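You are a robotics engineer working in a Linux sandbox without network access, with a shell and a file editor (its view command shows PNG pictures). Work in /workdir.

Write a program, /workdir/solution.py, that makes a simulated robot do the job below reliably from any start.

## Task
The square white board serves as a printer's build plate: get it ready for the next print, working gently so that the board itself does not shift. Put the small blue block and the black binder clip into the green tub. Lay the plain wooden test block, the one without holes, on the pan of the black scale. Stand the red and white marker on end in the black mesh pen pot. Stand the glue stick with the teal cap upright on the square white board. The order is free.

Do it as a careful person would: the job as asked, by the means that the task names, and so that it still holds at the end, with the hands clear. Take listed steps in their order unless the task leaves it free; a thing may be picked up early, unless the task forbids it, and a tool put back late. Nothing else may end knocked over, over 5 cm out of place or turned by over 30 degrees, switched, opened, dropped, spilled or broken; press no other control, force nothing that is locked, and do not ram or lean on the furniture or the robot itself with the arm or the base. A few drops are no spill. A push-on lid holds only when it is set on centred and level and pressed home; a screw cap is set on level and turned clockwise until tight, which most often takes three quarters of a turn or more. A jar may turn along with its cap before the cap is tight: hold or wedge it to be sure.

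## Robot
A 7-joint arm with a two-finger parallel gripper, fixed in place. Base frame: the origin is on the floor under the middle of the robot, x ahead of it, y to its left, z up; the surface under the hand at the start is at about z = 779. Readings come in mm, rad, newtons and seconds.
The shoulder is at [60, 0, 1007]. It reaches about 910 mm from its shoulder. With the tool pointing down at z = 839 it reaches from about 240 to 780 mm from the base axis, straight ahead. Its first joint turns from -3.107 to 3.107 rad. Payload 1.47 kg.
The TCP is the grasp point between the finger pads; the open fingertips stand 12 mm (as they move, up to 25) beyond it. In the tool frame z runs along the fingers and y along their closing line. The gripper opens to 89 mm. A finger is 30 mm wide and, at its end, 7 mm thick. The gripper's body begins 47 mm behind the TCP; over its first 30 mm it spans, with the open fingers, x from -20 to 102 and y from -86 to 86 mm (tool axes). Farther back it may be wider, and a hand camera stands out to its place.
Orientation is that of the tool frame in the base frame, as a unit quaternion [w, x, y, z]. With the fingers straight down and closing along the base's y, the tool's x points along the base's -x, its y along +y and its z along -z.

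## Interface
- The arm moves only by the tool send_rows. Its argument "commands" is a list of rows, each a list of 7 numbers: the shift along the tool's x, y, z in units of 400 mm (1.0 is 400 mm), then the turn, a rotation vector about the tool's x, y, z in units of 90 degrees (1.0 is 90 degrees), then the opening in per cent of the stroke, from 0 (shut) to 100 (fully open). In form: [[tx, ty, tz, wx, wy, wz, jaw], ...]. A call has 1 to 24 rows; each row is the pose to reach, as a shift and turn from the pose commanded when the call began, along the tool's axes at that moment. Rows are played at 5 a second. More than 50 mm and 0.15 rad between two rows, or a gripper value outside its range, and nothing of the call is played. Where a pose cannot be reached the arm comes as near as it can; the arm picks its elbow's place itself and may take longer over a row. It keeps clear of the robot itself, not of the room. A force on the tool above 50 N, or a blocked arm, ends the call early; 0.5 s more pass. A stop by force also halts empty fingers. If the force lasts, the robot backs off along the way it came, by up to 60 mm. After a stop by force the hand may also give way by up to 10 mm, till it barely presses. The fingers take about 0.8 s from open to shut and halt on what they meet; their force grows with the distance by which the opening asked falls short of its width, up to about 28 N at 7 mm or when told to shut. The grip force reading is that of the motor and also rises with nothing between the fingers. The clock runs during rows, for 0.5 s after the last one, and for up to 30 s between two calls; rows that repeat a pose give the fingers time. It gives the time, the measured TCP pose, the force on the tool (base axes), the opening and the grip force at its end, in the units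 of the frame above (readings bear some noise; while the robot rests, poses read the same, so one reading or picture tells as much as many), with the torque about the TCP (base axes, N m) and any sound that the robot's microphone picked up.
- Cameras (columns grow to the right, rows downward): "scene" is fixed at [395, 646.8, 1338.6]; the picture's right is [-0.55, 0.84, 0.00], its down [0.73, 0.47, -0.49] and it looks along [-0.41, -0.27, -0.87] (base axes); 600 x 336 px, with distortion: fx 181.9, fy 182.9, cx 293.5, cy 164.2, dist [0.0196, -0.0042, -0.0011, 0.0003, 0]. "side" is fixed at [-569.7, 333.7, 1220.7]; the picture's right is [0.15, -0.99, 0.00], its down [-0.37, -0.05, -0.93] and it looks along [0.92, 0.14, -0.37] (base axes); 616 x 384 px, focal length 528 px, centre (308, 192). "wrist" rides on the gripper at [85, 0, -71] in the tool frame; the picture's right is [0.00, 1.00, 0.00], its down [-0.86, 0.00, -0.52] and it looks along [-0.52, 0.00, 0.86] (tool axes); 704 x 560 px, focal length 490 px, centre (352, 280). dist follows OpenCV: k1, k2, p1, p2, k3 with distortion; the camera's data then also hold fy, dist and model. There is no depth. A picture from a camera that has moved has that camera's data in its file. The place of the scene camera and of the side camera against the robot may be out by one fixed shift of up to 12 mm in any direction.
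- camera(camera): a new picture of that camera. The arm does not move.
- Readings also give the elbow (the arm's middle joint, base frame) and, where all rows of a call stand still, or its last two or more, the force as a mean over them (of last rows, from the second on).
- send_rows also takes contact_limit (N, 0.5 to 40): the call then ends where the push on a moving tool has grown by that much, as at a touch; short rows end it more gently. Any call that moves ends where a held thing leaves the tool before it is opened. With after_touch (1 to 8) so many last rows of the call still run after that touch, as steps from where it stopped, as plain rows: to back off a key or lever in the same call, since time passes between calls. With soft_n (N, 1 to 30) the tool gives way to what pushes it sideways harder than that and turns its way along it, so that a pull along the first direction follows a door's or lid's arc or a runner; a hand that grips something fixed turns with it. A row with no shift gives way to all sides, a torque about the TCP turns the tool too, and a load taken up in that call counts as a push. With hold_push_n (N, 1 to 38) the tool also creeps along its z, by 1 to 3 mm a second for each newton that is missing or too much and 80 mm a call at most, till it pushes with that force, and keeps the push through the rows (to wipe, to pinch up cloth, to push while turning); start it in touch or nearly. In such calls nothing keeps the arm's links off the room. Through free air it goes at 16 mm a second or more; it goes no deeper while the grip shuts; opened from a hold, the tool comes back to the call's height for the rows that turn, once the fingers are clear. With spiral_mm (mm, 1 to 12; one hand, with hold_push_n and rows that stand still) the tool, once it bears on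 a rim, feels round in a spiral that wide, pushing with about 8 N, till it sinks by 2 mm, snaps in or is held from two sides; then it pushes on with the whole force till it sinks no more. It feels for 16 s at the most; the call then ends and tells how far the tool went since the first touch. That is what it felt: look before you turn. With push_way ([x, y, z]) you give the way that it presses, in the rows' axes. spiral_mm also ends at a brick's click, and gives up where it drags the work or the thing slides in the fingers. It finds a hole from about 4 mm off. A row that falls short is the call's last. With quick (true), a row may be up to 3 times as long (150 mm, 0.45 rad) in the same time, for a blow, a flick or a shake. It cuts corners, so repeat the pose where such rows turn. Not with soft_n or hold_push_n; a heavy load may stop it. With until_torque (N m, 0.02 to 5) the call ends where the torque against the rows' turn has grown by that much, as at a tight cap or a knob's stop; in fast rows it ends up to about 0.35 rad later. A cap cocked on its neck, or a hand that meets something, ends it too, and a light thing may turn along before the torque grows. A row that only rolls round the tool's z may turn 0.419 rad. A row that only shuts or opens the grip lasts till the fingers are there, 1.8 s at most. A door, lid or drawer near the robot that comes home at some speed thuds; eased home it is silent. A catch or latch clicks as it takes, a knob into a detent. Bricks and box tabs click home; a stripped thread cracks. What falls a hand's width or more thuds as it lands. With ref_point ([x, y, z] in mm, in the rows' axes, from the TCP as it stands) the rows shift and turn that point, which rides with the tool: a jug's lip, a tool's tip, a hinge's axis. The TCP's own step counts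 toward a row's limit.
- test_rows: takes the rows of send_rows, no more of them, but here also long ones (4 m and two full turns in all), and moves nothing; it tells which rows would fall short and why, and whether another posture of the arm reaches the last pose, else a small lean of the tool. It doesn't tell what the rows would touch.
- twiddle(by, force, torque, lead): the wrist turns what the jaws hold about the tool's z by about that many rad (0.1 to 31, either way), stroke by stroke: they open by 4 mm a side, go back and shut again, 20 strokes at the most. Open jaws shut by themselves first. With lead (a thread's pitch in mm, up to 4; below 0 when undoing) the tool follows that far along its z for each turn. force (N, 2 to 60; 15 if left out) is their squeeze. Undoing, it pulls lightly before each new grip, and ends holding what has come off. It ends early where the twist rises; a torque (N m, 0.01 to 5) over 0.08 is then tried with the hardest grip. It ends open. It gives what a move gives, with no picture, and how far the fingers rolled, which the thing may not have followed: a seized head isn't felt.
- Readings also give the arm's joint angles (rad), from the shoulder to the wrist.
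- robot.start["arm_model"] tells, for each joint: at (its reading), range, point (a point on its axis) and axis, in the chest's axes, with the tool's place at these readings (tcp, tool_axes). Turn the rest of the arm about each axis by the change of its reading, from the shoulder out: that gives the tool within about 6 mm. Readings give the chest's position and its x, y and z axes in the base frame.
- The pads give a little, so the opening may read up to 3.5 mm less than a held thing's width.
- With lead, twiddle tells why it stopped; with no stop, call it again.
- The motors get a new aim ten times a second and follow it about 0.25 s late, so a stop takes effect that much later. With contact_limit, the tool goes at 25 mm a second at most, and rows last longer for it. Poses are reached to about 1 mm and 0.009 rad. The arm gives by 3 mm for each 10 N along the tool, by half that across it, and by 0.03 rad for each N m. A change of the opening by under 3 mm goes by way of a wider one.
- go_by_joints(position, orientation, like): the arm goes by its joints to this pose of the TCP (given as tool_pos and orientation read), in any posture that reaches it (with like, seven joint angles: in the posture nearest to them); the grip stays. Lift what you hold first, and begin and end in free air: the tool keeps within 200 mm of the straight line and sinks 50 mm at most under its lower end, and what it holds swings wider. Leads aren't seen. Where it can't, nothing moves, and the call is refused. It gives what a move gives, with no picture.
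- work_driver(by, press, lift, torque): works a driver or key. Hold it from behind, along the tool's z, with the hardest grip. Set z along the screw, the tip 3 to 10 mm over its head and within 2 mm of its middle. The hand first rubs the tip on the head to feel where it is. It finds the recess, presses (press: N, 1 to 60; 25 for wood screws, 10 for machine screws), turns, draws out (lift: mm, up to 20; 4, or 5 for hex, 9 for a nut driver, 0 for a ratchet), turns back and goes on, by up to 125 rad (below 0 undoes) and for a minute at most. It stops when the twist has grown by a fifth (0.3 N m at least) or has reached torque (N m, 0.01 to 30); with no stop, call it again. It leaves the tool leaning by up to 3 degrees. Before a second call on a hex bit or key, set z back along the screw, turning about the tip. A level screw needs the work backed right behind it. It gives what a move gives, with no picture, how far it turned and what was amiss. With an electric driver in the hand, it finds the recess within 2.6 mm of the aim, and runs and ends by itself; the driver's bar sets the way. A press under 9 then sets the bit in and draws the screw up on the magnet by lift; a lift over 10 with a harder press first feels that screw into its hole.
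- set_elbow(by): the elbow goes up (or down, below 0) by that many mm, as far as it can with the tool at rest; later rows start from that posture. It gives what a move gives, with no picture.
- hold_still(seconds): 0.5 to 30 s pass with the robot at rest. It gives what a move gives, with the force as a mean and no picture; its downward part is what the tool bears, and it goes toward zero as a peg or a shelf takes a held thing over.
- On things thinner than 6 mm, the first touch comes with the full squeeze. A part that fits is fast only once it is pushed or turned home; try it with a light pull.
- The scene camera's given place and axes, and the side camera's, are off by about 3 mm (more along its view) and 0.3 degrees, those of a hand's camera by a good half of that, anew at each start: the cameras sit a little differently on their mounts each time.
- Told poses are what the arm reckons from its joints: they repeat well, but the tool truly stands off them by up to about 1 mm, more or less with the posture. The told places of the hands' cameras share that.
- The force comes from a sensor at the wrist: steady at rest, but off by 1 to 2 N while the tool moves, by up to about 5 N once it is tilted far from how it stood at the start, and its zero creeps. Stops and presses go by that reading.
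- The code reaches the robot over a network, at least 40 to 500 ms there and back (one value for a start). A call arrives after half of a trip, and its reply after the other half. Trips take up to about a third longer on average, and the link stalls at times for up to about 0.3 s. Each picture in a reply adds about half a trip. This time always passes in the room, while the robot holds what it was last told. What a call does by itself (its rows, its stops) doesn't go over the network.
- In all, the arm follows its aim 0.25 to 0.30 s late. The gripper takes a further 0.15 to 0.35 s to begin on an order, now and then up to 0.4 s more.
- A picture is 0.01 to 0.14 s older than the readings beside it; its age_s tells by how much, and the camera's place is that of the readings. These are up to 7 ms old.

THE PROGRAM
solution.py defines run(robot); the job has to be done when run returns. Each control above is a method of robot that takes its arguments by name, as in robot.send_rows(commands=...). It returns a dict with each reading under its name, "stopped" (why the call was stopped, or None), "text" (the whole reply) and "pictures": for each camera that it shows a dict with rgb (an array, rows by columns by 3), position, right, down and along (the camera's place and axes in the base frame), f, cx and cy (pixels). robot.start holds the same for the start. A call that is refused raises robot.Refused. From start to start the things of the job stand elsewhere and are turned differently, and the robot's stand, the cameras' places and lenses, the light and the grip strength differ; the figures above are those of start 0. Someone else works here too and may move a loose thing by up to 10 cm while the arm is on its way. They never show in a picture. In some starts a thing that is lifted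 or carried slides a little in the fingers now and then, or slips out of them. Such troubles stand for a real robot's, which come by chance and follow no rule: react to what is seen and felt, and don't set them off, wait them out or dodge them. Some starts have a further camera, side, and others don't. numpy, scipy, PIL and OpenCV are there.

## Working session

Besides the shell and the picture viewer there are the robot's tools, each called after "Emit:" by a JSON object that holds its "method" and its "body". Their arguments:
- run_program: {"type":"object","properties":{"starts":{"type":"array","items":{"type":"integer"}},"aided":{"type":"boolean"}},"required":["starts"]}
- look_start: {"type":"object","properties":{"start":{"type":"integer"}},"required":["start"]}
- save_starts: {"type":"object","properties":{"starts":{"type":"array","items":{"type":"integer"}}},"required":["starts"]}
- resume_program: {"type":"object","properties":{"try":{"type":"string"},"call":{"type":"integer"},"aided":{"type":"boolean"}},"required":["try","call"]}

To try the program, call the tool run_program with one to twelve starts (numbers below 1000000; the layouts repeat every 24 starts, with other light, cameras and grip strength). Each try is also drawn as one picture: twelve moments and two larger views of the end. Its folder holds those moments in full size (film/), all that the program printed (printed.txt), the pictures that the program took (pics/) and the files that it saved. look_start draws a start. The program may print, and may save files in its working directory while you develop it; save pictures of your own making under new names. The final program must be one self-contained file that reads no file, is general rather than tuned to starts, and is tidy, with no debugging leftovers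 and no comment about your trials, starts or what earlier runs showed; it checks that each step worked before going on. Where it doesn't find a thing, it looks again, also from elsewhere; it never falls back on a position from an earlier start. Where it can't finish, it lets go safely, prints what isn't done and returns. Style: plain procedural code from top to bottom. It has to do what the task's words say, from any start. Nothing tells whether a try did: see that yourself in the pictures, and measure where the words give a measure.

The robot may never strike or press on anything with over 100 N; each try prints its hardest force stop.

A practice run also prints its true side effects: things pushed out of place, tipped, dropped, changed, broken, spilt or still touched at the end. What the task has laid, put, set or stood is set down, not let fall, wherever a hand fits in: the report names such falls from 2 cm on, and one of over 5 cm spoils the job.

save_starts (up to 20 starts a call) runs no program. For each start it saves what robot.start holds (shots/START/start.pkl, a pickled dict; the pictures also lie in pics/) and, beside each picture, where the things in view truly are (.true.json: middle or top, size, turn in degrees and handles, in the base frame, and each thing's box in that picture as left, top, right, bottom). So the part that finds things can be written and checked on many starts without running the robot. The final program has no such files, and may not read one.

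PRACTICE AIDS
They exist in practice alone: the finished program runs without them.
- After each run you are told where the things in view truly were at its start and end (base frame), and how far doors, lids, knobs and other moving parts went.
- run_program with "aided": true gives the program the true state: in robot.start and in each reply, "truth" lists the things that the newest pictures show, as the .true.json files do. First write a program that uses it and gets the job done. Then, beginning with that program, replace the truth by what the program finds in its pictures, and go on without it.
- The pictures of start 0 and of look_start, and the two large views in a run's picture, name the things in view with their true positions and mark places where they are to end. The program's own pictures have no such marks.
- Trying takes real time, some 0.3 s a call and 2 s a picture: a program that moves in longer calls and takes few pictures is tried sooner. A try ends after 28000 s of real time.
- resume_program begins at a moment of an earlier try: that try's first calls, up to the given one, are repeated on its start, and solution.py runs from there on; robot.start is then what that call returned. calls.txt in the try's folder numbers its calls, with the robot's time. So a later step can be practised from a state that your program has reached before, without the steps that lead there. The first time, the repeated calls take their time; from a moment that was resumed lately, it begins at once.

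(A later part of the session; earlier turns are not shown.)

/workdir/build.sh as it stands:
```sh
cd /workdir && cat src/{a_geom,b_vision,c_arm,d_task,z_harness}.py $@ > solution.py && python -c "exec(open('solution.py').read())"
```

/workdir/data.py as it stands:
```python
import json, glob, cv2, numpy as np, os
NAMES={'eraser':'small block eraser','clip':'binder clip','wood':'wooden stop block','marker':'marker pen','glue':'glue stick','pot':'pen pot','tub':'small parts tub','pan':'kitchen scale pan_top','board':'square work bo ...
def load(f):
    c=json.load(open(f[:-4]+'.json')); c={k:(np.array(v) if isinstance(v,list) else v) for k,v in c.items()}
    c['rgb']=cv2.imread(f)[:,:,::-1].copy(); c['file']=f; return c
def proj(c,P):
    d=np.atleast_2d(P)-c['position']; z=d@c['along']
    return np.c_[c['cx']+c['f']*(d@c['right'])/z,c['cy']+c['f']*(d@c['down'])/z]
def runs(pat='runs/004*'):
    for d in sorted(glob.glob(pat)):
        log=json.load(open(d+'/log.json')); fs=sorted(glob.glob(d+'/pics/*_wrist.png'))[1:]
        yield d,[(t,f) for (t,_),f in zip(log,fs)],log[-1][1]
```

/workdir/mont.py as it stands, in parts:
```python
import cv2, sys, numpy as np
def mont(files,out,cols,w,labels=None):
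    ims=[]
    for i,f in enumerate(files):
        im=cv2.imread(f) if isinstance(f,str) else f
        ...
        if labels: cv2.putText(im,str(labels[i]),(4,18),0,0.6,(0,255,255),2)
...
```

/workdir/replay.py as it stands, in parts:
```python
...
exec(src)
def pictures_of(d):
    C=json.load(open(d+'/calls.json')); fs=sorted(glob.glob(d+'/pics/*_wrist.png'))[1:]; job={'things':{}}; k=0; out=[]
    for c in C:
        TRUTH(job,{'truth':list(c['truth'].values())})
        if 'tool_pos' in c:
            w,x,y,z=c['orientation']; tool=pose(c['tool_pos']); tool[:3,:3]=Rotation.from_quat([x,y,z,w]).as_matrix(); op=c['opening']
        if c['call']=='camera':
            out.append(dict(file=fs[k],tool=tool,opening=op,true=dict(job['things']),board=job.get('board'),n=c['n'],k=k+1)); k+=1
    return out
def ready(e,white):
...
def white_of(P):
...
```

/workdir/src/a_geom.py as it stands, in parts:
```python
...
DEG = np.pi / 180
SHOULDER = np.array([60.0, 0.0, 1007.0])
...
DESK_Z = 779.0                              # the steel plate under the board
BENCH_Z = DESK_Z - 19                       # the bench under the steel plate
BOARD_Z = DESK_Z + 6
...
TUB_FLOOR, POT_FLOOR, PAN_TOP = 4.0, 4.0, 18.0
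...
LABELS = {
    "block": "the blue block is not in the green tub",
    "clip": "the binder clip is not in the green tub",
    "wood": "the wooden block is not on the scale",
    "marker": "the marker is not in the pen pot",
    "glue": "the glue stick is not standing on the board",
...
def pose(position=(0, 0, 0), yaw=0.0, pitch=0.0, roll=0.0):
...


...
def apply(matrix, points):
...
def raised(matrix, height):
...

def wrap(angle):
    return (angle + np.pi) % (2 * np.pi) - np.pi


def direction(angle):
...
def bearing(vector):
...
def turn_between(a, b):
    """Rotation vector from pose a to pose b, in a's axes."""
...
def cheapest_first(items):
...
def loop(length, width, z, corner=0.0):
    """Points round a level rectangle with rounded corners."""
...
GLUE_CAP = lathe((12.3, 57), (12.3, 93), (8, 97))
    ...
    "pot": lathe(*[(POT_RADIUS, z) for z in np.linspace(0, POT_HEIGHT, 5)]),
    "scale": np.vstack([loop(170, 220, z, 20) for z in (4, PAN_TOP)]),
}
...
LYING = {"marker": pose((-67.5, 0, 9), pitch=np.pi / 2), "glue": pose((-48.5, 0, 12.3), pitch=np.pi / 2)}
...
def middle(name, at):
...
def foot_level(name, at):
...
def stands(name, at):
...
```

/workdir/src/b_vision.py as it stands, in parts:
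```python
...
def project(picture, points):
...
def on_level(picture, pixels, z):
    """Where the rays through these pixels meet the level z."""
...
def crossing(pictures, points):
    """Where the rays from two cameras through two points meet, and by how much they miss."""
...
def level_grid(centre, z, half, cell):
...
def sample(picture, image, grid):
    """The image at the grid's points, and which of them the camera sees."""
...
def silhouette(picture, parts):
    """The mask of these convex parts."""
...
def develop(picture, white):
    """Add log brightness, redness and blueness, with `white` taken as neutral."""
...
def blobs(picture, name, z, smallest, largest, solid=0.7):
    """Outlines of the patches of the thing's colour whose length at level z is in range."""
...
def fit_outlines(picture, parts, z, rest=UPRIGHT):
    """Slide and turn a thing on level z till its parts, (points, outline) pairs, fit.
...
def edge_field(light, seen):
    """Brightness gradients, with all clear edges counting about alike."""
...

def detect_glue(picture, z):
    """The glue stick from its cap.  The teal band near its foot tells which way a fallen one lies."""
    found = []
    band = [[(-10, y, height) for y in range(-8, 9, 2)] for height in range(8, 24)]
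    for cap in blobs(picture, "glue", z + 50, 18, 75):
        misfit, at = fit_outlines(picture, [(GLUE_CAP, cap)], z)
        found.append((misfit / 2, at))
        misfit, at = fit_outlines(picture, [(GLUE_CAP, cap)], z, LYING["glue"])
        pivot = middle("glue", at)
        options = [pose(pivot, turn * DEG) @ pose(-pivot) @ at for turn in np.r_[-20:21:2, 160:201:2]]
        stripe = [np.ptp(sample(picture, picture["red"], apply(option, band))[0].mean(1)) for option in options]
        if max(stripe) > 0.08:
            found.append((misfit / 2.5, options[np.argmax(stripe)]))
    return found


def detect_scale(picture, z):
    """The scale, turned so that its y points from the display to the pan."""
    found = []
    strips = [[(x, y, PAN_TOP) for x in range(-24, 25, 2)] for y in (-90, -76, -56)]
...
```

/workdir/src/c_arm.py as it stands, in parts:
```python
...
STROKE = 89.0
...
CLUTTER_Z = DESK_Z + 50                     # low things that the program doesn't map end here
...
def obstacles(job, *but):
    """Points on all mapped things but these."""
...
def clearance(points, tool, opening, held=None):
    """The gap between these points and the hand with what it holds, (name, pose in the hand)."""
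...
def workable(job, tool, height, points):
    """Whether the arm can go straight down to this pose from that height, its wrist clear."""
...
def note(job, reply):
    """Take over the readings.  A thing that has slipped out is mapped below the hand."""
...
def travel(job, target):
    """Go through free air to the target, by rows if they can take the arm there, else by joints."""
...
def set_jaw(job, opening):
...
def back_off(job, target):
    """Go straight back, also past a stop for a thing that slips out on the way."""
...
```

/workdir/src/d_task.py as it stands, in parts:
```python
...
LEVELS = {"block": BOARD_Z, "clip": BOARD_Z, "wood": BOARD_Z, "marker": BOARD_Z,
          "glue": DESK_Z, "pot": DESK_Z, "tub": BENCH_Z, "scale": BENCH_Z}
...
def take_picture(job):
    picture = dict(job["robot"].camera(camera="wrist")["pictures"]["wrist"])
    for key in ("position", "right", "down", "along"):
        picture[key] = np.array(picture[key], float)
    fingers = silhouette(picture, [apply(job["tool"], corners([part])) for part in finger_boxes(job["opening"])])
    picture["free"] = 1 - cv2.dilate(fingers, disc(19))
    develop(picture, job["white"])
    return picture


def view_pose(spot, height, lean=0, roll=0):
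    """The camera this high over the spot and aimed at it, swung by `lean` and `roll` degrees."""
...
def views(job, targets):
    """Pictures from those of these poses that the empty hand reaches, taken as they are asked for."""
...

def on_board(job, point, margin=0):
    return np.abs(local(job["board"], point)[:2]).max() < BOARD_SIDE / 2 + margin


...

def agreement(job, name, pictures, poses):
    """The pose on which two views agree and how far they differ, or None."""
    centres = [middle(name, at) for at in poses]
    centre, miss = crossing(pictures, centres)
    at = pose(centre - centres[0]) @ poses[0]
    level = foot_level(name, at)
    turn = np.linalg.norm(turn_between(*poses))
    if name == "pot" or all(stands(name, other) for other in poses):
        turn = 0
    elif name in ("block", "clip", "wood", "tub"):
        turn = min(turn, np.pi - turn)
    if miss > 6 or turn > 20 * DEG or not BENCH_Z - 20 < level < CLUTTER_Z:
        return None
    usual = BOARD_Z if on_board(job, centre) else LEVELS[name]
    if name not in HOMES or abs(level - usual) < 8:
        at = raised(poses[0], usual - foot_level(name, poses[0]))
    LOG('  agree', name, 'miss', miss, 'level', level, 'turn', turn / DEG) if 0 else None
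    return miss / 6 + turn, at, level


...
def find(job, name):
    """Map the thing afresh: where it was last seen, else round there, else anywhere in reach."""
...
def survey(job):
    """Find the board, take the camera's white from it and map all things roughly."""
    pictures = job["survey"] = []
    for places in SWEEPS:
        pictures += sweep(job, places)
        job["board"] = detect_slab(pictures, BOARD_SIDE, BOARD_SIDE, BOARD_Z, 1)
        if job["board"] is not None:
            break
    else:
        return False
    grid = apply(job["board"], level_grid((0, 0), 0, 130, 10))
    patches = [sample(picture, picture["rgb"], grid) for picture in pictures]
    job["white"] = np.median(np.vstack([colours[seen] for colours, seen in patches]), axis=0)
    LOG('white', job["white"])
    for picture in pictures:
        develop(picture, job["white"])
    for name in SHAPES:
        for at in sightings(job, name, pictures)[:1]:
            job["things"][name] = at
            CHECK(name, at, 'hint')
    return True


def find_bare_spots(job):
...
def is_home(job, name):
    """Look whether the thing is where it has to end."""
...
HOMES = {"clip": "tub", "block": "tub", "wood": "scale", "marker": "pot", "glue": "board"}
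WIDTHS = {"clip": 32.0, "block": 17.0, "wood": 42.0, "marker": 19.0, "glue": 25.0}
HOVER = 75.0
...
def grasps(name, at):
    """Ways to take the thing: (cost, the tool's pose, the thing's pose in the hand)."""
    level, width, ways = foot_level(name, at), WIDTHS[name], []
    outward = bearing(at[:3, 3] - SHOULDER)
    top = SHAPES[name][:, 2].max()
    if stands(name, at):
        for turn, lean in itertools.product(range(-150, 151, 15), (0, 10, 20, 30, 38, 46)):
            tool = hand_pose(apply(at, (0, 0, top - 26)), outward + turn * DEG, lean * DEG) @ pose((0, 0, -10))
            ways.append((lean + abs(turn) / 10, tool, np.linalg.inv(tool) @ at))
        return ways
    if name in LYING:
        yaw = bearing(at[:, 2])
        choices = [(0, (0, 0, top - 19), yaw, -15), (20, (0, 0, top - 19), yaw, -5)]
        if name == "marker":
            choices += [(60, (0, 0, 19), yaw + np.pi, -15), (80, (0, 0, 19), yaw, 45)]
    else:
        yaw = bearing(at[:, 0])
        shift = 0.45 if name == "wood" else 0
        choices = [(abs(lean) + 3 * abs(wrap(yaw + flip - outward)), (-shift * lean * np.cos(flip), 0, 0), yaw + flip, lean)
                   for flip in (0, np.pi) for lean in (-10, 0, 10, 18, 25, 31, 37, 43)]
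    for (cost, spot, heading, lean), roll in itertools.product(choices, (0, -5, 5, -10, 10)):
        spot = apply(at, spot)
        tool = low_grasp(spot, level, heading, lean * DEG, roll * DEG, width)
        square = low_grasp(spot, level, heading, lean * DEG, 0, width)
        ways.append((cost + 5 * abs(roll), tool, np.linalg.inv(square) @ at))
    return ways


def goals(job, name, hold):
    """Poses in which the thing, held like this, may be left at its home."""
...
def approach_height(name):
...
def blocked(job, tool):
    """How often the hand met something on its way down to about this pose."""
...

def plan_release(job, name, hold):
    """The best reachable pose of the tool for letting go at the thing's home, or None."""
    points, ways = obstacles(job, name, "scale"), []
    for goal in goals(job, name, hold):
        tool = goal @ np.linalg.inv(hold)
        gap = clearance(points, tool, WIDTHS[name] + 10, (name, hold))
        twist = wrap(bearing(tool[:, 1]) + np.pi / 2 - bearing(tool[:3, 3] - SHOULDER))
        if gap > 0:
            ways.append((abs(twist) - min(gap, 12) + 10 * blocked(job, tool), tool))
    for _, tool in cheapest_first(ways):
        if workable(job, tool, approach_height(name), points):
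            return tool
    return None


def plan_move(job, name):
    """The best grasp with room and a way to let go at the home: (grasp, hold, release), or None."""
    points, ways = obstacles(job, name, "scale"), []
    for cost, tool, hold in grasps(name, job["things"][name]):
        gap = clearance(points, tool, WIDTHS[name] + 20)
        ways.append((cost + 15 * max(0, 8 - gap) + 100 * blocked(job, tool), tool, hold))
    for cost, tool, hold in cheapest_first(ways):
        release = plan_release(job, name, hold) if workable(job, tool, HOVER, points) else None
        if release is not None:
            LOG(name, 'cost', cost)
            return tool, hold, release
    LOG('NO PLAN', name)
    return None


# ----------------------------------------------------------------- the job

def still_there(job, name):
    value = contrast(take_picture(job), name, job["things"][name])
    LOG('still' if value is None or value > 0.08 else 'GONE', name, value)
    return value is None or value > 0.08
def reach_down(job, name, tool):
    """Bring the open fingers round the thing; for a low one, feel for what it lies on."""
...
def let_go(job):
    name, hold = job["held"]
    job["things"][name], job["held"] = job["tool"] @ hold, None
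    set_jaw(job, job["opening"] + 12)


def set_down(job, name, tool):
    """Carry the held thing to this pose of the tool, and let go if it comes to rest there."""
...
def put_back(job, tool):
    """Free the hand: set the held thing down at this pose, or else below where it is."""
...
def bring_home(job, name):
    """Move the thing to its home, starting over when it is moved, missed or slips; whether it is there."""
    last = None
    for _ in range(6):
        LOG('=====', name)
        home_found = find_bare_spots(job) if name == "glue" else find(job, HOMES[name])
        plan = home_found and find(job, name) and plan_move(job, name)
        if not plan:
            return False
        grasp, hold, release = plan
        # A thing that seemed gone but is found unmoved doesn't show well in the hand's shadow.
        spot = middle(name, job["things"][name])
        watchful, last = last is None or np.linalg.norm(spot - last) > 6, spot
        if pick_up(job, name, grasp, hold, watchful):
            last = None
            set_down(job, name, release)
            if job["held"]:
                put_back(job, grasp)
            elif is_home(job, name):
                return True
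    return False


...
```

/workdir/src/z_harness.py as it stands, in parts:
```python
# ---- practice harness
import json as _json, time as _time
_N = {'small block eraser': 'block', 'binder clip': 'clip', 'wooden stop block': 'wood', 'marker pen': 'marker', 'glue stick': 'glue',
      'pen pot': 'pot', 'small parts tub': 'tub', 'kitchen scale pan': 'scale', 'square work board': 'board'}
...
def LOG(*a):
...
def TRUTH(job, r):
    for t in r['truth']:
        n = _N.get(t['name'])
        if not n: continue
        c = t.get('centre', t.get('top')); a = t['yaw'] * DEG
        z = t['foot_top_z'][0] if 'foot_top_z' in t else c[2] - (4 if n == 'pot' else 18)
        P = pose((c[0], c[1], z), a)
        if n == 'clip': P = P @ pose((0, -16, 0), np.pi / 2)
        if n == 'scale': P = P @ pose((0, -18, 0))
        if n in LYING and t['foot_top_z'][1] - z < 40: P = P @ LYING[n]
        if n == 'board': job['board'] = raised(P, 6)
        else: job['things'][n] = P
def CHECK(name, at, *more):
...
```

```bash
cd /workdir; grep -v "^  #\|^      true" runs/007_start0/log.txt | cut -c1-130; echo; grep -v "^  #\|^      true" runs/007_start113/log.txt | cut -c1-130 | grep -i "clip\|cpu"; echo;  grep -v "^  #\|^      true" runs/007_start111/log.txt | cut -c1-130 | grep -i "glue\|cpu\|[A-Z][A-Z][A-Z]" | grep "glue\|cpu\|[A-Z][A-Z][A-Z]" | head -36
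```

```text
slab 305.0 0.69
white [191. 166. 137.]
found block [194. 533. 790.] err [-4.2, -3.8, 0.0] -1 hint
found clip [324. 397. 794.] err [-4.7, -4.3, 0.0] -1 hint
found wood [328. 627. 793.] err [-4.1, -2.1, 0.0] 0 hint
found marker [395. 531. 794.] err [-5.8, -1.0, 0.0] -0 hint
found glue [650. 465. 791.] BIGERR [61.1, -25.2, -36.2] 169 hint
found tub [ 11. 650. 788.] err [-3.9, -4.5, 0.0] -0 hint
found pot [405. 310. 828.] err [-7.7, 4.2, 0.0] 0 hint
slab 169.66 0.87
found scale [168. 786. 771.] err [-1.3, -6.3, 0.0] -178 hint
===== clip
found tub [ 12. 651. 788.] err [-3.1, -3.6, 0.0] -1 [4.0000e-02 9.0000e-02 7.0000e-02 7.5931e+02] 4
found clip [327. 398. 794.] err [-1.8, -2.7, 0.0] 0 [3.4000e-01 2.7000e-01 3.4000e-01 7.8306e+02] 12
clip cost 97.92
still clip 2.12
touch -2.25
still clip 2.23
set down clip 8.02
found tub [ 12. 652. 788.] err [-2.9, -3.5, 0.0] -1 [5.0000e-02 1.0000e-01 9.0000e-02 7.5884e+02] 4
INSIDE clip [-16.31  -7.65  10.13   1.24]
===== block
found tub [ 12. 651. 788.] err [-2.9, -3.6, 0.0] -1 [5.0000e-02 9.0000e-02 2.0000e-02 7.6035e+02] 4
found block [194. 535. 790.] err [-4.3, -2.0, 0.0] -0 [5.0000e-02 1.5000e-01 4.0000e-02 7.8551e+02] 4
block cost 3.09
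still block 0.35
touch -2.1
still block 0.37
set down block -0.3
found tub [ 12. 651. 788.] err [-2.8, -3.5, 0.0] -1 [4.0000e-02 9.0000e-02 3.0000e-02 7.6024e+02] 4
INSIDE block [22.55  1.29 10.1   0.44]
===== wood
found scale [167. 788. 767.] BIGERR [-2.6, -4.1, -4.0] -0 [3.6000e-01 4.3000e-01 8.0000e-02 7.6405e+02] 9
found wood [328. 627. 793.] err [-3.7, -1.7, 0.0] -0 [2.600e-01 2.900e-01 9.000e-02 7.878e+02] 4
wood cost 28.56
still wood 0.52
touch -4.4
still wood 0.54
set down wood 9.3
found wood [177. 798. 793.] BIGERR [-3.3, -3.4, 7.0] -0 [2.3000e-01 3.4000e-01 9.0000e-02 7.8512e+02] 2
found scale [166. 789. 767.] BIGERR [-3.4, -3.5, -4.0] -0 [2.7000e-01 2.8000e-01 4.0000e-02 7.6332e+02] 6
===== marker
found pot [407. 305. 828.] BIGERR [-6.2, -0.7, 0.0] 0 [5.0000e-01 3.3000e-01 2.0000e-02 7.8289e+02] 1
found marker [396. 531. 794.] err [-4.6, -0.9, -0.1] -0 [1.7000e-01 1.9000e-01 7.0000e-02 7.8632e+02] 16
marker cost 20
still marker 0.68
touch -2.21
still marker 0.8
set down marker -3.91
found pot [407. 306. 828.] BIGERR [-6.3, 0.1, 0.0] 0 [5.3000e-01 3.9000e-01 1.7000e-01 7.8133e+02] 1
INSIDE marker [ -5.55  -1.4  116.28   0.19]
===== glue
found glue [611. 485. 856.] err [-5.6, 0.5, 0.0] 0 [4.5000e-01 1.4000e-01 1.2000e-01 7.8283e+02] 4
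glue cost 10.0
still glue 0.59
still glue 0.4
set down glue -0.45
found glue [361. 574. 862.] err [-4.3, -1.6, 0.0] 0 [8.0000e-02 4.7000e-01 1.0000e-02 7.8601e+02] 2
===== final check
found glue [361. 574. 862.] err [-4.4, -1.5, 0.0] 0 [9.0000e-02 5.0000e-01 3.0000e-02 7.8726e+02] 2
found pot [407. 306. 828.] err [-5.8, -0.4, 0.0] 0 [5.200e-01 3.900e-01 2.000e-02 7.837e+02] 1
INSIDE marker [ -5.74  -0.51 116.31   0.54]
found wood [177. 798. 793.] BIGERR [-3.2, -3.5, 7.0] -0 [2.60e-01 3.90e-01 1.70e-01 7.86e+02] 2
found scale [166. 789. 767.] BIGERR [-3.5, -3.5, -4.0] 0 [2.6000e-01 2.8000e-01 3.0000e-02 7.6428e+02] 6
found tub [ 12. 652. 788.] err [-3.0, -3.4, 0.0] -1 [5.0000e-02 8.0000e-02 6.0000e-02 7.6012e+02] 4
INSIDE block [22.58  1.11 11.83  0.03]
found tub [ 12. 651. 788.] err [-2.9, -3.6, 0.0] -1 [4.0000e-02 1.0000e-01 2.0000e-02 7.5892e+02] 4
INSIDE clip [-16.21  -7.62   8.45   0.99]
cpu 14.49

found clip [345. 590. 794.] err [-2.1, 2.7, 0.0] -6 hint
===== clip
found clip [346. 587. 794.] err [0.2, -0.8, 0.0] -1 [2.400e-01 3.100e-01 1.000e-01 7.876e+02] 16
clip cost 0.77
still clip 1.4
GONE clip -0.01
===== clip
found clip [348. 618. 794.] err [0.3, -0.9, 0.0] -3 [2.8000e-01 2.7000e-01 1.9000e-01 7.8483e+02] 9
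clip cost 120.71
still clip 1.51
BLOCKED clip
===== clip
found clip [348. 618. 794.] err [0.4, -0.9, 0.0] -2 [2.3000e-01 2.9000e-01 1.5000e-01 7.8551e+02] 12
clip cost 128.67
BLOCKED clip
===== clip
found clip [349. 618. 794.] err [1.0, -1.1, 0.0] -1 [2.3000e-01 3.1000e-01 1.6000e-01 7.8641e+02] 12
clip cost 220.78
BLOCKED clip
===== clip
found clip [348. 618. 794.] err [0.4, -0.9, 0.0] -1 [3.2000e-01 3.2000e-01 1.7000e-01 7.8439e+02] 12
clip cost 228.62
BLOCKED clip
===== clip
found clip [348. 618. 794.] err [0.2, -0.9, 0.0] -2 [2.5000e-01 3.0000e-01 1.5000e-01 7.8493e+02] 12
clip cost 320.73
BLOCKED clip
===== clip
found clip [348. 618. 794.] err [0.7, -0.8, 0.0] -0 [2.500e-01 3.500e-01 1.900e-01 7.855e+02] 16
NO PLAN clip
===== clip
found clip [348. 618. 794.] err [0.7, -1.0, 0.0] -0 [2.9000e-01 4.3000e-01 3.4000e-01 7.8737e+02] 16
NO PLAN clip
cpu 24.95

found glue [720. -88. 856.] err [-1.2, 3.6, 0.0] 0 hint
INSIDE clip [ 14.63 -31.32   8.09   0.31]
GONE block 0.02
INSIDE block [-19.12  -0.85  10.61   0.56]
found wood [690. 444. 793.] BIGERR [-3.2, 3.2, 7.0] 0 [7.0000e-02 2.3000e-01 3.7000e-01 7.8165e+02] 4
found scale [676. 443. 767.] BIGERR [-3.6, 3.2, -4.0] -0 [1.2000e-01 1.6000e-01 2.4000e-01 7.6362e+02] 9
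GONE marker 0.04
found pot [ 369. -121.  828.] BIGERR [-1.2, 6.7, 0.0] 0 [4.6000e-01 4.1000e-01 2.1000e-01 7.8473e+02] 1
found pot [ 368. -122.  828.] BIGERR [-1.9, 5.8, 0.0] 0 [6.3000e-01 4.5000e-01 3.7000e-01 7.8378e+02] 1
INSIDE marker [ -5.29   6.07 109.27   1.13]
===== glue
found glue [720. -88. 856.] err [-1.1, 3.9, 0.0] 0 [1.300e-01 2.300e-01 1.200e-01 7.799e+02] 4
glue cost 0.0
still glue 0.46
still glue 0.29
set down glue 0.1
NOT CONFIRMED glue [664.6  181.29 862.1 ] 2
  REFUSED go_by_joints it found no way there; nothing moved
===== glue
NOT CONFIRMED glue [664.6  181.29 862.1 ] 2
  REFUSED go_by_joints it found no way there; nothing moved
NOT CONFIRMED glue [664.6  181.29 862.1 ] 2
  REFUSED go_by_joints it found no way there; nothing moved
found pot [ 368. -122.  828.] BIGERR [-2.4, 5.8, 0.0] 0 [6.4000e-01 4.5000e-01 4.0000e-02 7.8669e+02] 1
INSIDE marker [ -2.69   5.39 113.14   0.52]
found wood [690. 444. 793.] BIGERR [-3.1, 3.2, 7.0] 0 [1.500e-01 3.900e-01 3.300e-01 7.831e+02] 4
INSIDE block [-18.9   -1.16  11.06   0.83]
INSIDE clip [ 15.15 -33.18   0.7    0.22]
===== glue
NOT CONFIRMED glue [664.6  181.29 862.1 ] 2
  REFUSED go_by_joints it found no way there; nothing moved
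NOT CONFIRMED glue [664.6  181.29 862.1 ] 2
  REFUSED go_by_joints it found no way there; nothing moved
found pot [ 367. -122.  828.] BIGERR [-2.6, 5.5, 0.0] 0 [6.2000e-01 4.2000e-01 1.5000e-01 7.8492e+02] 1
INSIDE marker [ -2.49   5.36 113.79   0.57]
found wood [690. 444. 793.] BIGERR [-3.1, 3.4, 7.0] 0 [1.4000e-01 4.2000e-01 3.7000e-01 7.8279e+02] 4
```

```bash
cd /workdir && cat > pic.py <<'E'
"""pic.py cols width run:k,k,k ... -> v/a.jpg (gamma brightened, optional :crop)"""
import sys,glob,cv2,numpy as np
from mont import mont
ims=[];lab=[]
for a in sys.argv[3:]:
    d,ks,*crop=a.split(':'); fs=sorted(glob.glob(f'runs/{d}/pics/*_wrist.png'),key=lambda f:int(f.split('/')[-1].split('_')[0]))
    for k in ks.split(','):
        im=cv2.imread(fs[int(k)])
        if crop: h=int(crop[0]); im=im[280-h*4//5:280+h*4//5,352-h:352+h]
        ims.append(np.uint8(255*(im/255)**.75)); lab.append(d[4:]+' '+k)
mont(ims,'v/a.jpg',int(sys.argv[1]),int(sys.argv[2]),lab)
E
sed -i "s|fs=sorted(glob.glob(d+'/pics/\*_wrist.png'))\[1:\]|fs=sorted(glob.glob(d+'/pics/*_wrist.png'),key=lambda f:int(f.split('/')[-1].split('_')[0]))[1:]|" replay.py
grep -B12 -m1 "NOT CONF" runs/007_start111/log.txt | grep -o "pic[0-9]*" | tr '\n' ' '; echo; grep -B12 -m1 "NOT CONF" runs/007_start115/log.txt | grep -o "pic[0-9]*"| tr '\n' ' '; echo; grep -B22 -m1 BLOCKED runs/007_start113/log.txt | cut -c1-170; grep -v "^  #\|^      true" runs/007_start115/log.txt | cut -c1-100 | grep "glue\|SLIP" | head -20;  grep -A45 -m1 "===== clip" runs/007_start111/log.txt | grep -v "^  #.*camera" | cut -c1-150 | tail -28; ls runs/007_start111/pics | wc -l
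```

```text
pic67 pic68 pic69 pic70 
pic64 pic65 pic66 pic67 
  #46 send_rows 1 t60.5 [345.4, 586.8, 810.9] o52.0 F[0.3, -0.1, 0.1] q[1.1, 0.8, -0.0, 1.3, 0.0, 1.0, -0.3]  
  #47 camera pic15
GONE clip -0.01
  #48 send_rows 4 t62.2 [347.1, 586.2, 886.7] o52.0 F[0.1, -0.2, -0.2] q[1.1, 0.7, -0.0, 1.3, 0.0, 1.2, -0.3]  
===== clip
  #50 send_rows 14 t65.8 [7.8, 556.1, 981.6] o88.8 F[-0.4, -0.7, 0.6] q[1.4, -0.0, 0.2, 2.2, -0.0, 0.4, 0.0]  
  #51 camera pic16
  #53 send_rows 7 t68.1 [94.5, 573.9, 988.8] o88.8 F[-0.7, 0.0, 0.8] q[1.2, 0.1, 0.1, 2.0, 0.8, 0.8, -1.0]  
  #54 camera pic17
found tub [  5. 591. 788.] err [-1.1, 1.1, 0.0] -0 [5.0000e-02 2.1000e-01 2.0000e-02 7.6263e+02] 4
  #56 send_rows 11 t71.3 [329.7, 554.2, 989.2] o88.8 F[-0.2, -1.2, 0.1] q[1.3, 0.2, -0.2, 2.0, 0.1, 0.4, -0.1]  
  #57 camera pic18
  #59 send_rows 6 t73.6 [412.3, 525.7, 993.7] o88.8 F[-0.5, -1.0, 0.5] q[0.9, 0.3, -0.1, 1.7, 0.8, 0.9, -0.9]  
  #60 camera pic19
found clip [348. 618. 794.] err [0.3, -0.9, 0.0] -3 [2.8000e-01 2.7000e-01 1.9000e-01 7.8483e+02] 9
clip cost 120.71
  #62 send_rows 9 t76.8 [349.2, 618.0, 887.1] o52.0 F[0.3, -0.4, 0.1] q[1.3, 0.9, -0.2, 1.0, 0.2, 1.3, -0.3]  
  #63 camera pic20
still clip 1.51
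  #64 send_rows 22 t80.5 [348.2, 618.3, 823.4] o52.0 F[0.1, -0.2, 1.2] q[1.3, 0.9, -0.2, 1.1, 0.2, 1.1, -0.3] stopped in row 4: the force on the tool changed by as much a
touch 12.35
  #65 send_rows 1 t81.4 [348.0, 617.5, 827.0] o52.0 F[0.4, 0.0, -0.2] q[1.3, 0.9, -0.2, 1.1, 0.2, 1.1, -0.3]  
BLOCKED clip
found glue [ 625. -179.  856.] err [2.7, -1.7, 0.0] 0 hint
===== glue
found glue [ 624. -179.  856.] err [1.7, -2.3, 0.0] 0 [1.3000e-01 1.4000e-01 8.0000e-02 7.8484e+02] 
glue cost 0.0
still glue 0.46
still glue 0.24
set down glue 10.7
NOT CONFIRMED glue [667.1  156.29 872.7 ] 2
===== glue
NOT CONFIRMED glue [667.1  156.29 872.7 ] 2
NOT CONFIRMED glue [668.83 151.08 856.  ] 2
NOT CONFIRMED glue [667.1  156.29 872.7 ] 2
NOT CONFIRMED glue [370.32 458.07 856.  ] 0
NOT CONFIRMED glue [370.11 462.47 856.  ] 0
===== glue
NOT CONFIRMED glue [667.1  156.29 872.7 ] 2
NOT CONFIRMED glue [667.1  156.29 872.7 ] 2
===== glue
NOT CONFIRMED glue [667.1  156.29 872.7 ] 2
NOT CONFIRMED glue [370.27 457.95 856.  ] 0
found clip [490. 101. 794.] err [-4.5, 0.2, 0.0] 7 [3.3000e-01 2.4000e-01 2.8000e-01 7.8353e+02] 9
clip cost 4.59
  #50 send_rows 19 t80.0 [489.4, 100.0, 886.4] o52.0 F[0.0, -0.3, 0.0] q[0.4, 0.0, -0.1, 2.3, -0.0, 0.8, 1.5]  
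still clip 1.13
  #52 send_rows 22 t85.3 [490.1, 101.2, 807.7] o52.0 F[-0.4, -0.2, 0.6] q[0.4, 0.2, -0.1, 2.3, 0.0, 0.6, 1.5] stopped in row 12: the force on the tool
touch -3.35
  #53 send_rows 1 t86.2 [489.7, 101.2, 810.9] o52.0 F[0.0, 0.1, -0.1] q[0.4, 0.2, -0.1, 2.3, 0.0, 0.6, 1.5]  
still clip 1.57
  #55 send_rows 2 t88.2 [489.5, 101.2, 811.1] o32.5 F[0.1, -0.1, 0.0] q[0.4, 0.2, -0.1, 2.3, 0.0, 0.6, 1.5]  
      true clip [486, 113, 794, 16, 0]
  #56 send_rows 4 t89.7 [489.9, 101.1, 886.6] o32.5 F[0.1, -0.2, -0.1] q[0.4, 0.0, -0.1, 2.3, -0.0, 0.9, 1.5]  
      true clip [486, 113, 869, 16, 1]
  #58 send_rows 24 t95.4 [395.4, 429.4, 870.7] o32.0 F[0.0, -0.1, -0.2] q[0.6, 0.4, 0.3, 1.9, -0.1, 0.9, 0.1]  
      true clip [388, 419, 853, 144, 1]
  #60 send_rows 8 t97.9 [349.7, 482.6, 865.2] o32.0 F[0.0, -0.3, 0.2] q[0.7, 0.4, 0.4, 1.8, -0.2, 1.0, -0.2]  
      true clip [347, 470, 848, 167, 0]
  #61 send_rows 15 t102.5 [348.9, 483.2, 790.1] o32.0 F[0.2, -0.1, 0.6] q[0.7, 0.6, 0.4, 1.8, -0.3, 0.8, -0.1] stopped in row 9: the force on the tool
      true clip [346, 471, 773, 167, 0]
set down clip 0.05
  #62 send_rows 2 t104.0 [348.8, 483.2, 790.1] o43.9 F[0.1, 0.0, 0.0] q[0.7, 0.6, 0.4, 1.8, -0.3, 0.8, -0.1]  
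      true tub [355, 467, 787, -13, 0]
      true clip [342, 472, 772, 168, 0]
  #63 send_rows 4 t105.5 [348.7, 483.0, 864.8] o43.9 F[-0.1, -0.2, 0.2] q[0.7, 0.4, 0.4, 1.8, -0.2, 0.9, -0.2]  
  #65 send_rows 8 t108.0 [334.9, 436.7, 983.0] o88.9 F[-0.3, -1.5, 0.3] q[0.6, -0.2, 0.4, 2.4, 0.2, 0.4, -0.1]  
  #68 send_rows 6 t111.1 [412.8, 399.0, 988.4] o88.9 F[0.3, -1.2, 0.3] q[0.6, 0.0, 0.1, 2.1, 0.8, 0.8, -1.0]  
found tub [351. 469. 788.] err [-4.4, 2.5, 0.0] 0 [1.2000e-01 2.5000e-01 2.8000e-01 7.6241e+02] 4
  #71 send_rows 7 t114.5 [331.7, 438.8, 982.7] o88.9 F[-0.2, -1.6, 0.1] q[0.7, -0.2, 0.4, 2.4, 0.1, 0.4, -0.1]  
  #74 send_rows 6 t117.0 [411.1, 401.4, 989.4] o88.9 F[0.0, -1.3, 0.2] q[0.6, 0.0, 0.1, 2.1, 0.8, 0.8, -1.0]  
680
```

```bash
cd /workdir && python pic.py 4 400 007_start111:67,68,69,70:90 007_start115:64,65:90 007_start113:18:200 007_start113:20; cat > /tmp/t6.py <<'E'
import sys; sys.path.insert(0,'.')
from replay import *
for d,ks in (('runs/007_start111',(67,68,69,70)),('runs/007_start115',(64,65))):
    P=pictures_of(d); W=white_of(P)
    for k in ks:
        p=ready(P[k-1],W); at=p['true']['glue']; m=silhouette(p,[apply(at,GLUE_CAP)])>0
        print(W,k,[(round(fit_outlines(p,[(GLUE_CAP,c)],785)[0],2)) for c in blobs(p,'glue',835,18,75)],len(blobs(p,'glue',835,5,175,.1)),np.percentile(p['red'][m],[10,50,90]).round(2),np.percentile(p['blue'][m],[10,50,90]).round(2))
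E
python /tmp/t6.py
```

```text
[239. 220. 181.] 67 [np.float64(0.74), np.float64(0.25)] 2 [-0.77 -0.62  0.06] [-0.08  0.02  0.03]
[239. 220. 181.] 68 [np.float64(5.11), np.float64(3.99)] 3 [-0.67 -0.02  0.1 ] [-0.13 -0.06  0.03]
[239. 220. 181.] 69 [np.float64(3.78), np.float64(3.19)] 2 [-0.78 -0.48  0.  ] [-0.04  0.01  0.04]
[239. 220. 181.] 70 [np.float64(4.46), np.float64(3.81)] 2 [-0.76 -0.16  0.02] [-0.08 -0.    0.03]
[215. 216. 196.] 64 [np.float64(0.92), np.float64(0.39)] 2 [-0.81 -0.64 -0.02] [-0.01  0.03  0.05]
[215. 216. 196.] 65 [np.float64(5.06), np.float64(3.9)] 3 [-0.7  -0.24  0.04] [-0.09  0.02  0.04]
```

View /workdir/v/a.jpg

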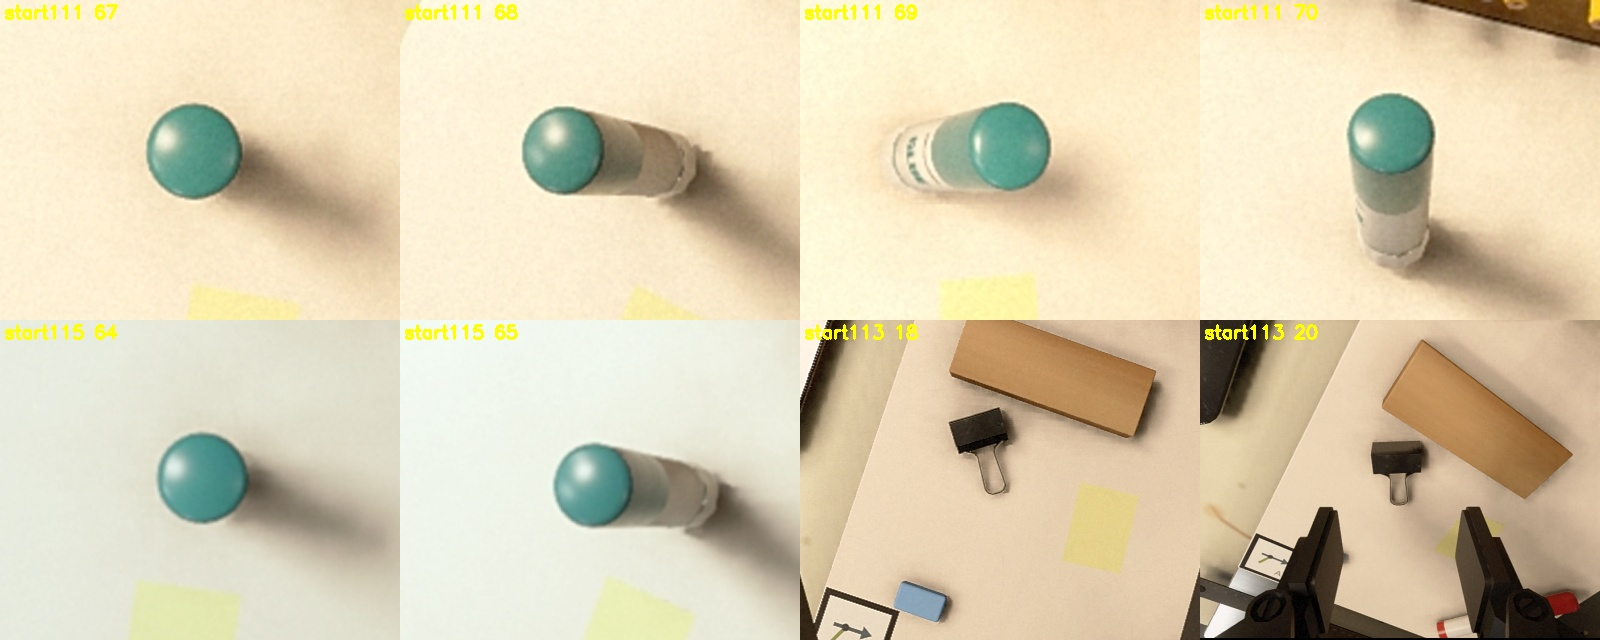

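```bash
cd /workdir && cat > ed.py <<'E'
def sub(f,old,new,n=1):
    p=f'/workdir/src/{f}.py'; s=open(p).read(); assert s.count(old)>=1 and (n==0 or s.count(old)==n),(f,old[:50],s.count(old)); open(p,'w').write(s.replace(old,new))
def fn(f,name,new):
    import re
    p=f'/workdir/src/{f}.py'; s=open(p).read(); i=s.index(f'def {name}('); m=re.search(r'\n\n\n(?=\S)',s[i:]); j=i+m.start()+1 if m else len(s)
    open(p,'w').write(s[:i]+new.strip('\n')+'\n'+s[j:] if new else s[:i]+s[j+2:])
E
python - <<'E'
from ed import *
fn('b_vision','detect_glue','''
def detect_glue(picture, z):
    """The glue stick from its cap, whose glossy side may mirror the ground when it stands.

    The teal band near its foot tells which way a fallen one lies.
    """
    found = []
    tops = [np.maximum(GLUE_CAP, [-99, -99, height]) for height in (57, 69, 81, 92)]
    band = [[(-10, y, height) for y in range(-8, 9, 2)] for height in range(8, 24)]
    for cap in blobs(picture, "glue", z + 50, 18, 75):
        misfit, at = cheapest_first(fit_outlines(picture, [(top, cap)], z) for top in tops)[0]
        found.append((misfit / 2, at))
        misfit, at = fit_outlines(picture, [(GLUE_CAP, cap)], z, LYING["glue"])
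        options = [turned(at, middle("glue", at), turn * DEG) for turn in np.r_[-20:21:2, 160:201:2]]
        stripe = [np.ptp(sample(picture, picture["red"], apply(option, band))[0].mean(1)) for option in options]
        if max(stripe) > 0.08:
            found.append((0.2 + misfit / 3, options[np.argmax(stripe)]))
    return found
''')
sub('a_geom','def wrap(','''def turned(matrix, pivot, angle):
    return pose(pivot, angle) @ pose(-pivot) @ matrix


def wrap(''')
sub('a_geom','for z in (4, PAN_TOP)','for z in (10, PAN_TOP)')
sub('d_task','''    fingers = silhouette(''','''    picture["position"] += job["tool"][:3, :3] @ job["trim"]
    picture["tool"] = job["tool"]
    fingers = silhouette(''')
sub('d_task','def on_board(','''def trim_camera(job):
    """Measure how far the camera sits off its told place: half a turn about its axis shows that twice."""
    cell, margin = 0.5, 36
    spot = 580 * direction(bearing(job["board"][:3, 3])) + [0, 0, BOARD_Z]
    pictures = list(views(job, [turned(view_pose(spot, 300), spot, turn * DEG) for turn in (-90, 90)]))
    if len(pictures) == 2:
        grid = level_grid(spot, BOARD_Z, 170, cell)
        first, second = [np.dstack(edge_field(*sample(picture, picture["light"], grid))) for picture in pictures]
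        match = cv2.matchTemplate(second, first[margin:-margin, margin:-margin], cv2.TM_CCORR_NORMED)
        _, likeness, _, corner = cv2.minMaxLoc(match)
        if likeness > 0.15:
            job["trim"] = np.r_[np.subtract(corner, margin) * cell / 2, 0] @ pictures[0]["tool"][:3, :3]
        LOG('trim', job["trim"], likeness, np.median(match))


def on_board(''')
fn('d_task','agreement','''
def agreement(job, name, pictures, poses):
    """How far two views of the thing differ and the pose that they give together, or None."""
    centres = [middle(name, at) for at in poses]
    centre, miss = crossing(pictures, centres)
    height = centres[0][2] - foot_level(name, poses[0])
    level = centre[2] - height
    turn = np.linalg.norm(turn_between(*poses))
    if name == "pot" or all(stands(name, at) for at in poses):
        turn = 0
    elif name in ("block", "clip", "wood", "tub"):
        turn = min(turn, np.pi - turn)
    if miss > 6 or turn > 20 * DEG or not BENCH_Z - 20 < level < CLUTTER_Z:
        return None
    ground = BOARD_Z if on_board(job, centre) else min(LEVELS[name], DESK_Z)
    if name not in HOMES or abs(level - ground) < 9:
        centre = on_level(pictures[0], project(pictures[0], centres[0]), ground + height)
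    return miss / 6 + turn, pose(centre - centres[0]) @ poses[0], level
''')
sub('d_task','''            CHECK(name, at, 'hint')
''','''            CHECK(name, at, 'hint')
    for name in ("glue", "pot"):            # the tall ones, which the hand must steer round
        find(job, name)
''')
sub('d_task','''    for picture in pictures:
        develop(picture, job["white"])
''','''    trim_camera(job)
    for picture in pictures:
        develop(picture, job["white"])
        picture["position"] += picture["tool"][:3, :3] @ job["trim"]
''')
sub('d_task','''        shift = 0.45 if name == "wood" else 0
        choices = [(abs(lean) + 3 * abs(wrap(yaw + flip - outward)), (-shift * lean * np.cos(flip), 0, 0), yaw + flip, lean)
                   for flip in (0, np.pi) for lean in (-10, 0, 10, 18, 25, 31, 37, 43)]
''','''        choices = []
        for flip, lean, side in itertools.product((0, np.pi), (-10, 0, 10, 18, 25, 31, 37, 43), (0, -1, 1)):
            along = 20 * side - 0.45 * lean * np.cos(flip) if name == "wood" else 10 * side
            cost = abs(lean) + 3 * abs(wrap(yaw + flip - outward)) + 40 * abs(side)
            choices.append((cost, (along, 0, 0), yaw + flip, lean))
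''')
fn('d_task','plan_release','''
def plan_release(job, name, hold):
    """The best reachable pose of the tool for letting go at the thing's home, or None."""
    # The block and the clip should have room in the tub, but one may lie on the other.
    everything, solid, ways = obstacles(job, name, "scale"), obstacles(job, name, "scale", "block", "clip"), []
    for goal in goals(job, name, hold):
        tool = goal @ np.linalg.inv(hold)
        gaps = [min(12, clearance(points, tool, WIDTHS[name] + 10, (name, hold))) for points in (solid, everything)]
        twist = wrap(bearing(tool[:, 1]) + np.pi / 2 - bearing(tool[:3, 3] - SHOULDER))
        if gaps[0] > 0:
            ways.append((abs(twist) - sum(gaps) + 10 * blocked(job, tool), tool))
    for _, tool in cheapest_first(ways):
        if workable(job, tool, approach_height(name), solid):
            return tool
    return None
''')
fn('d_task','plan_move','''
def plan_move(job, name):
    """The best grasp that has room and a way to let go at the home, or None."""
    points, ways, dead_ends = obstacles(job, name, "scale"), [], []
    for (cost, tool, hold), slack in itertools.product(grasps(name, job["things"][name]), (20, 9)):
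        gap = clearance(points, tool, WIDTHS[name] + slack)
        if gap > 0:
            plan = {"grasp": tool, "hold": hold, "opening": WIDTHS[name] + slack}
            ways.append((cost + 2 * (20 - slack) + 10 * max(0, 8 - gap) + 100 * blocked(job, tool), plan))
    for cost, plan in cheapest_first(ways):
        if any(np.allclose(plan["hold"], hold) for hold in dead_ends) or not workable(job, plan["grasp"], HOVER, points):
            continue
        plan["release"] = plan_release(job, name, plan["hold"])
        if plan["release"] is not None:
            LOG(name, 'cost', cost, 'lean/roll', np.degrees(np.arcsin(plan["grasp"][2, :2])), plan["opening"])
            return plan
        dead_ends.append(plan["hold"])
    LOG('NO PLAN', name)
    return None
''')
fn('d_task','pick_up','''
def pick_up(job, name, plan, watchful):
    """Take the thing and lift it; whether it is in the hand."""
    above = raised(plan["grasp"], HOVER)
    job["jaw"] = plan["opening"]
    if not travel(job, above) or watchful and not still_there(job, name):
        return False
    if reach_down(job, name, plan["grasp"]) and (not watchful or still_there(job, name)):
        set_jaw(job, 0)
        if 0.35 * WIDTHS[name] < job["opening"] < WIDTHS[name] + 7:
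            job["held"] = name, plan["hold"]
        else:
            LOG('BAD WIDTH', name, job["opening"])
            set_jaw(job, plan["opening"])
    back_off(job, above)
    return bool(job["held"])
''')
sub('d_task','job["opening"] + 12','job["opening"] + 10')
sub('d_task','        grasp, hold, release = plan\n','')
sub('d_task','pick_up(job, name, grasp, hold, watchful)','pick_up(job, name, plan, watchful)')
sub('d_task','set_down(job, name, release)','set_down(job, name, plan["release"])')
sub('d_task','put_back(job, grasp)','put_back(job, plan["grasp"])')
sub('d_task','''    last = None
    for _ in range(6):''','''    last, job["blocked"] = None, []
    for _ in range(5):''')
fn('d_task','run','''
def work_through(job, names):
    """Bring these things home, coming back to those that others were in the way of."""
    for name in names * 2:
        if name in job["undone"] and bring_home(job, name):
            job["undone"].remove(name)


def run(robot):
    job = {"robot": robot, "arm": {key: np.array(value) for key, value in robot.start["arm_model"].items()},
           "chest": np.array(robot.start["chest position"]), "white": np.full(3, 200.0), "trim": np.zeros(3),
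           "things": {}, "held": None, "jaw": STROKE, "undone": list(HOMES)}
    note(job, robot.start)
    try:
        if survey(job):
            work_through(job, ["clip", "block", "wood", "marker"])
            for _ in range(2):
                work_through(job, list(HOMES))
                LOG('===== final check')
                job["undone"] = [name for name in HOMES if not is_home(job, name)]
                if not job["undone"]:
                    break
    except robot.Refused as refusal:
        print("The robot refused a move:", refusal)
        if job["held"]:
            with contextlib.suppress(robot.Refused):
                put_back(job, job["tool"])
    for name in job["undone"]:
        print("Not done:", LABELS[name])
''')
sub('z_harness',"import json as _json, time as _time","import json as _json, time as _time\nnp.set_printoptions(suppress=True)")
sub('z_harness',"z = t['foot_top_z'][0] if","z = 760 if n == 'scale' else t['foot_top_z'][0] if")
E
grep -n "foot_level" src/*.py | head -20; python events.py runs/007_start0 runs/007_start111 runs/007_start115| cut -c1-150; python - <<'E'
import json
C=json.load(open('/workdir/runs/006_start115/calls.json'))
print([c['truth']['glue'] for c in C if 'glue' in c['truth']][-1])
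print([c['truth']['marker'] for c in C if 'marker' in c['truth']][-1])
E
```

```text
src/a_geom.py:139:def foot_level(name, at):
src/c_arm.py:120:        job["things"][name] = raised(at, DESK_Z - foot_level(name, at))
src/d_task.py:98:    height = centres[0][2] - foot_level(name, poses[0])
src/d_task.py:115:    spot, level, earlier = middle(name, guess), foot_level(name, guess), []
src/d_task.py:245:    level, width, ways = foot_level(name, at), WIDTHS[name], []
src/d_task.py:402:        touch_down(job, raised(above, BOARD_Z - foot_level(name, above @ hold)), 30)
runs/007_start0
  #133 t192.8 slide wood [ 2  0 25]->[ 0  1 28] tilt1 z813 o42.2 ff28.1 touch
runs/007_start111
  #91 t139.2 moved block [520 240 789] by [-13 -71   0] tilt0 dist 97->21
  #117 t180.4 slide clip [-36  -1  91]->[-35  -1  19] tilt0 z791 o16.9 ff27.8 touch
runs/007_start115
  #92 t134.4 slide clip [-35   1  93]->[-34   0  20] tilt0 z792 o16.9 ff27.8 touch
  #233 t325.7 slide glue [-2  0 32]->[-2  0 43] tilt0 z935 o24.4 ff27.5
{'name': 'glue stick', 'centre': [675.0, -179.0, 792.0], 'size': [25.0, 24.0, 97.0], 'yaw': -98.0, 'tilt': 90, 'foot_top_z': [775.0, 808.0]}
{'name': 'marker pen', 'centre': [535.0, -114.0, 844.0], 'size': [135.0, 20.0, 18.0], 'yaw': -162.0, 'tilt': 116, 'foot_top_z': [780.0, 909.0]}
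```

```bash
cd /workdir && python - <<'E'
from ed import *
sub('a_geom','np.vstack([loop(170, 220, z, 20) for z in (10, PAN_TOP)])','np.vstack([loop(140, 190, 0, 20), loop(170, 220, 10, 20), loop(170, 220, PAN_TOP, 20)])')
E
cat > src/z_faults.py <<'E'


# ---- practice only: drop things on purpose
class _Faulty:
    def __init__(s, robot):
        s.r = robot; s.start = robot.start; s.Refused = robot.Refused; s.open = 89; s.count = None; s.left = 6
        s.rng = np.random.default_rng(int(robot.start['pictures']['wrist']['rgb'][::9, ::9].sum())); s.again = False
    def __getattr__(s, name): return getattr(s.r, name)
    def send_rows(s, commands, **kw):
        holding = commands[0][6] == 0 and s.open > 4 and s.shut
        s.shut = commands[0][6] == 0
        if not holding: s.count = None
        elif s.count is None:
            s.count = int(s.rng.integers(2, 34)) if s.left and s.rng.random() < (0.3 if s.again else 0.9) else 9999
            s.again = False
        if holding and not kw and s.count < len(commands):
            k = s.count; rows = [list(r) for r in commands[:k + 3]]
            for r in rows[k:]: r[6] = (s.open + 10) / 0.89
            s.r.send_rows(commands=rows); s.r.send_rows(commands=[[0] * 6 + [rows[-1][6]]])
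            r = dict(s.r.send_rows(commands=[[0] * 7] * 2)); r['stopped'] = 'INJECTED the held thing left the tool'
            s.left -= 1; s.count = None; s.again = True
        else:
            if holding: s.count = max(0, s.count - len(commands))
            r = s.r.send_rows(commands=commands, **kw)
        s.open = r['opening']; return r
_spied = run
def run(robot): _spied(_Faulty(robot))
E
cat > judge.py <<'E'
"""judge.py runs/NNN : digest of log + truth verdict (aided runs)"""
import sys,glob,json,re,numpy as np
for d in sorted(glob.glob(sys.argv[1]+'*')):
    C=json.load(open(d+'/calls.json')); T={}
    for c in C: T.update(c['truth'])
    bad=[]
    if T:
        P=lambda n:np.array(T[n].get('centre',T[n].get('top')))
        def loc(n,h): a=-np.radians(T[h]['yaw']); v=P(n)-P(h); return np.array([v[0]*np.cos(a)-v[1]*np.sin(a),v[0]*np.sin(a)+v[1]*np.cos(a),v[2]])
        for n,h,lim in (('clip','tub',(50,36,25)),('block','tub',(50,36,25)),('wood','scale',(35,35,10)),('marker','pot',(30,30,72)),('glue','board',(120,120,53))):
            if n not in T or h not in T or (np.abs(loc(n,h))>lim).any() or n in('glue','marker') and loc(n,h)[2]<48: bad.append(n)
    L=[l.strip() for l in open(d+'/log.txt')]
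    ev=[l[:70] for l in L if not l.startswith('#') and re.search('BIGERR|GONE|BLOCKED|NO PLAN|SLIP|BAD|NOT |REFUSED',l)]
    ev+=[l[-95:] for l in L if l.startswith('#') and 'stopped' in l and 'as much as' not in l and 'left the tool' not in l]
    out=[]
    for e in ev:
        if out and out[-1][0]==e: out[-1][1]+=1
        else: out.append([e,1])
    errs=[np.hypot(*eval(m)[:2]) for l in L if 'hint' not in l for m in re.findall(r'err (\[.*?\])',l)]
    print(d[5:],'FAIL '+str(bad) if bad else 'ok' if T else '?',[c['clock'] for c in C if 'clock' in c][-1],sum(c['call']=='camera' for c in C),'pics',[l for l in L if l.startswith('trim')],'err',np.round(np.median(errs or [0]),1),'\n    '+' | '.join(e+(f' x{n}' if n>1 else '') for e,n in out)[:int(sys.argv[2]) if len(sys.argv)>2 else 700] if out else '')
E
bash build.sh; df -h /workdir | tail -1
```

```text
/dev/vda        252G  2.7G   79G   4% /
```

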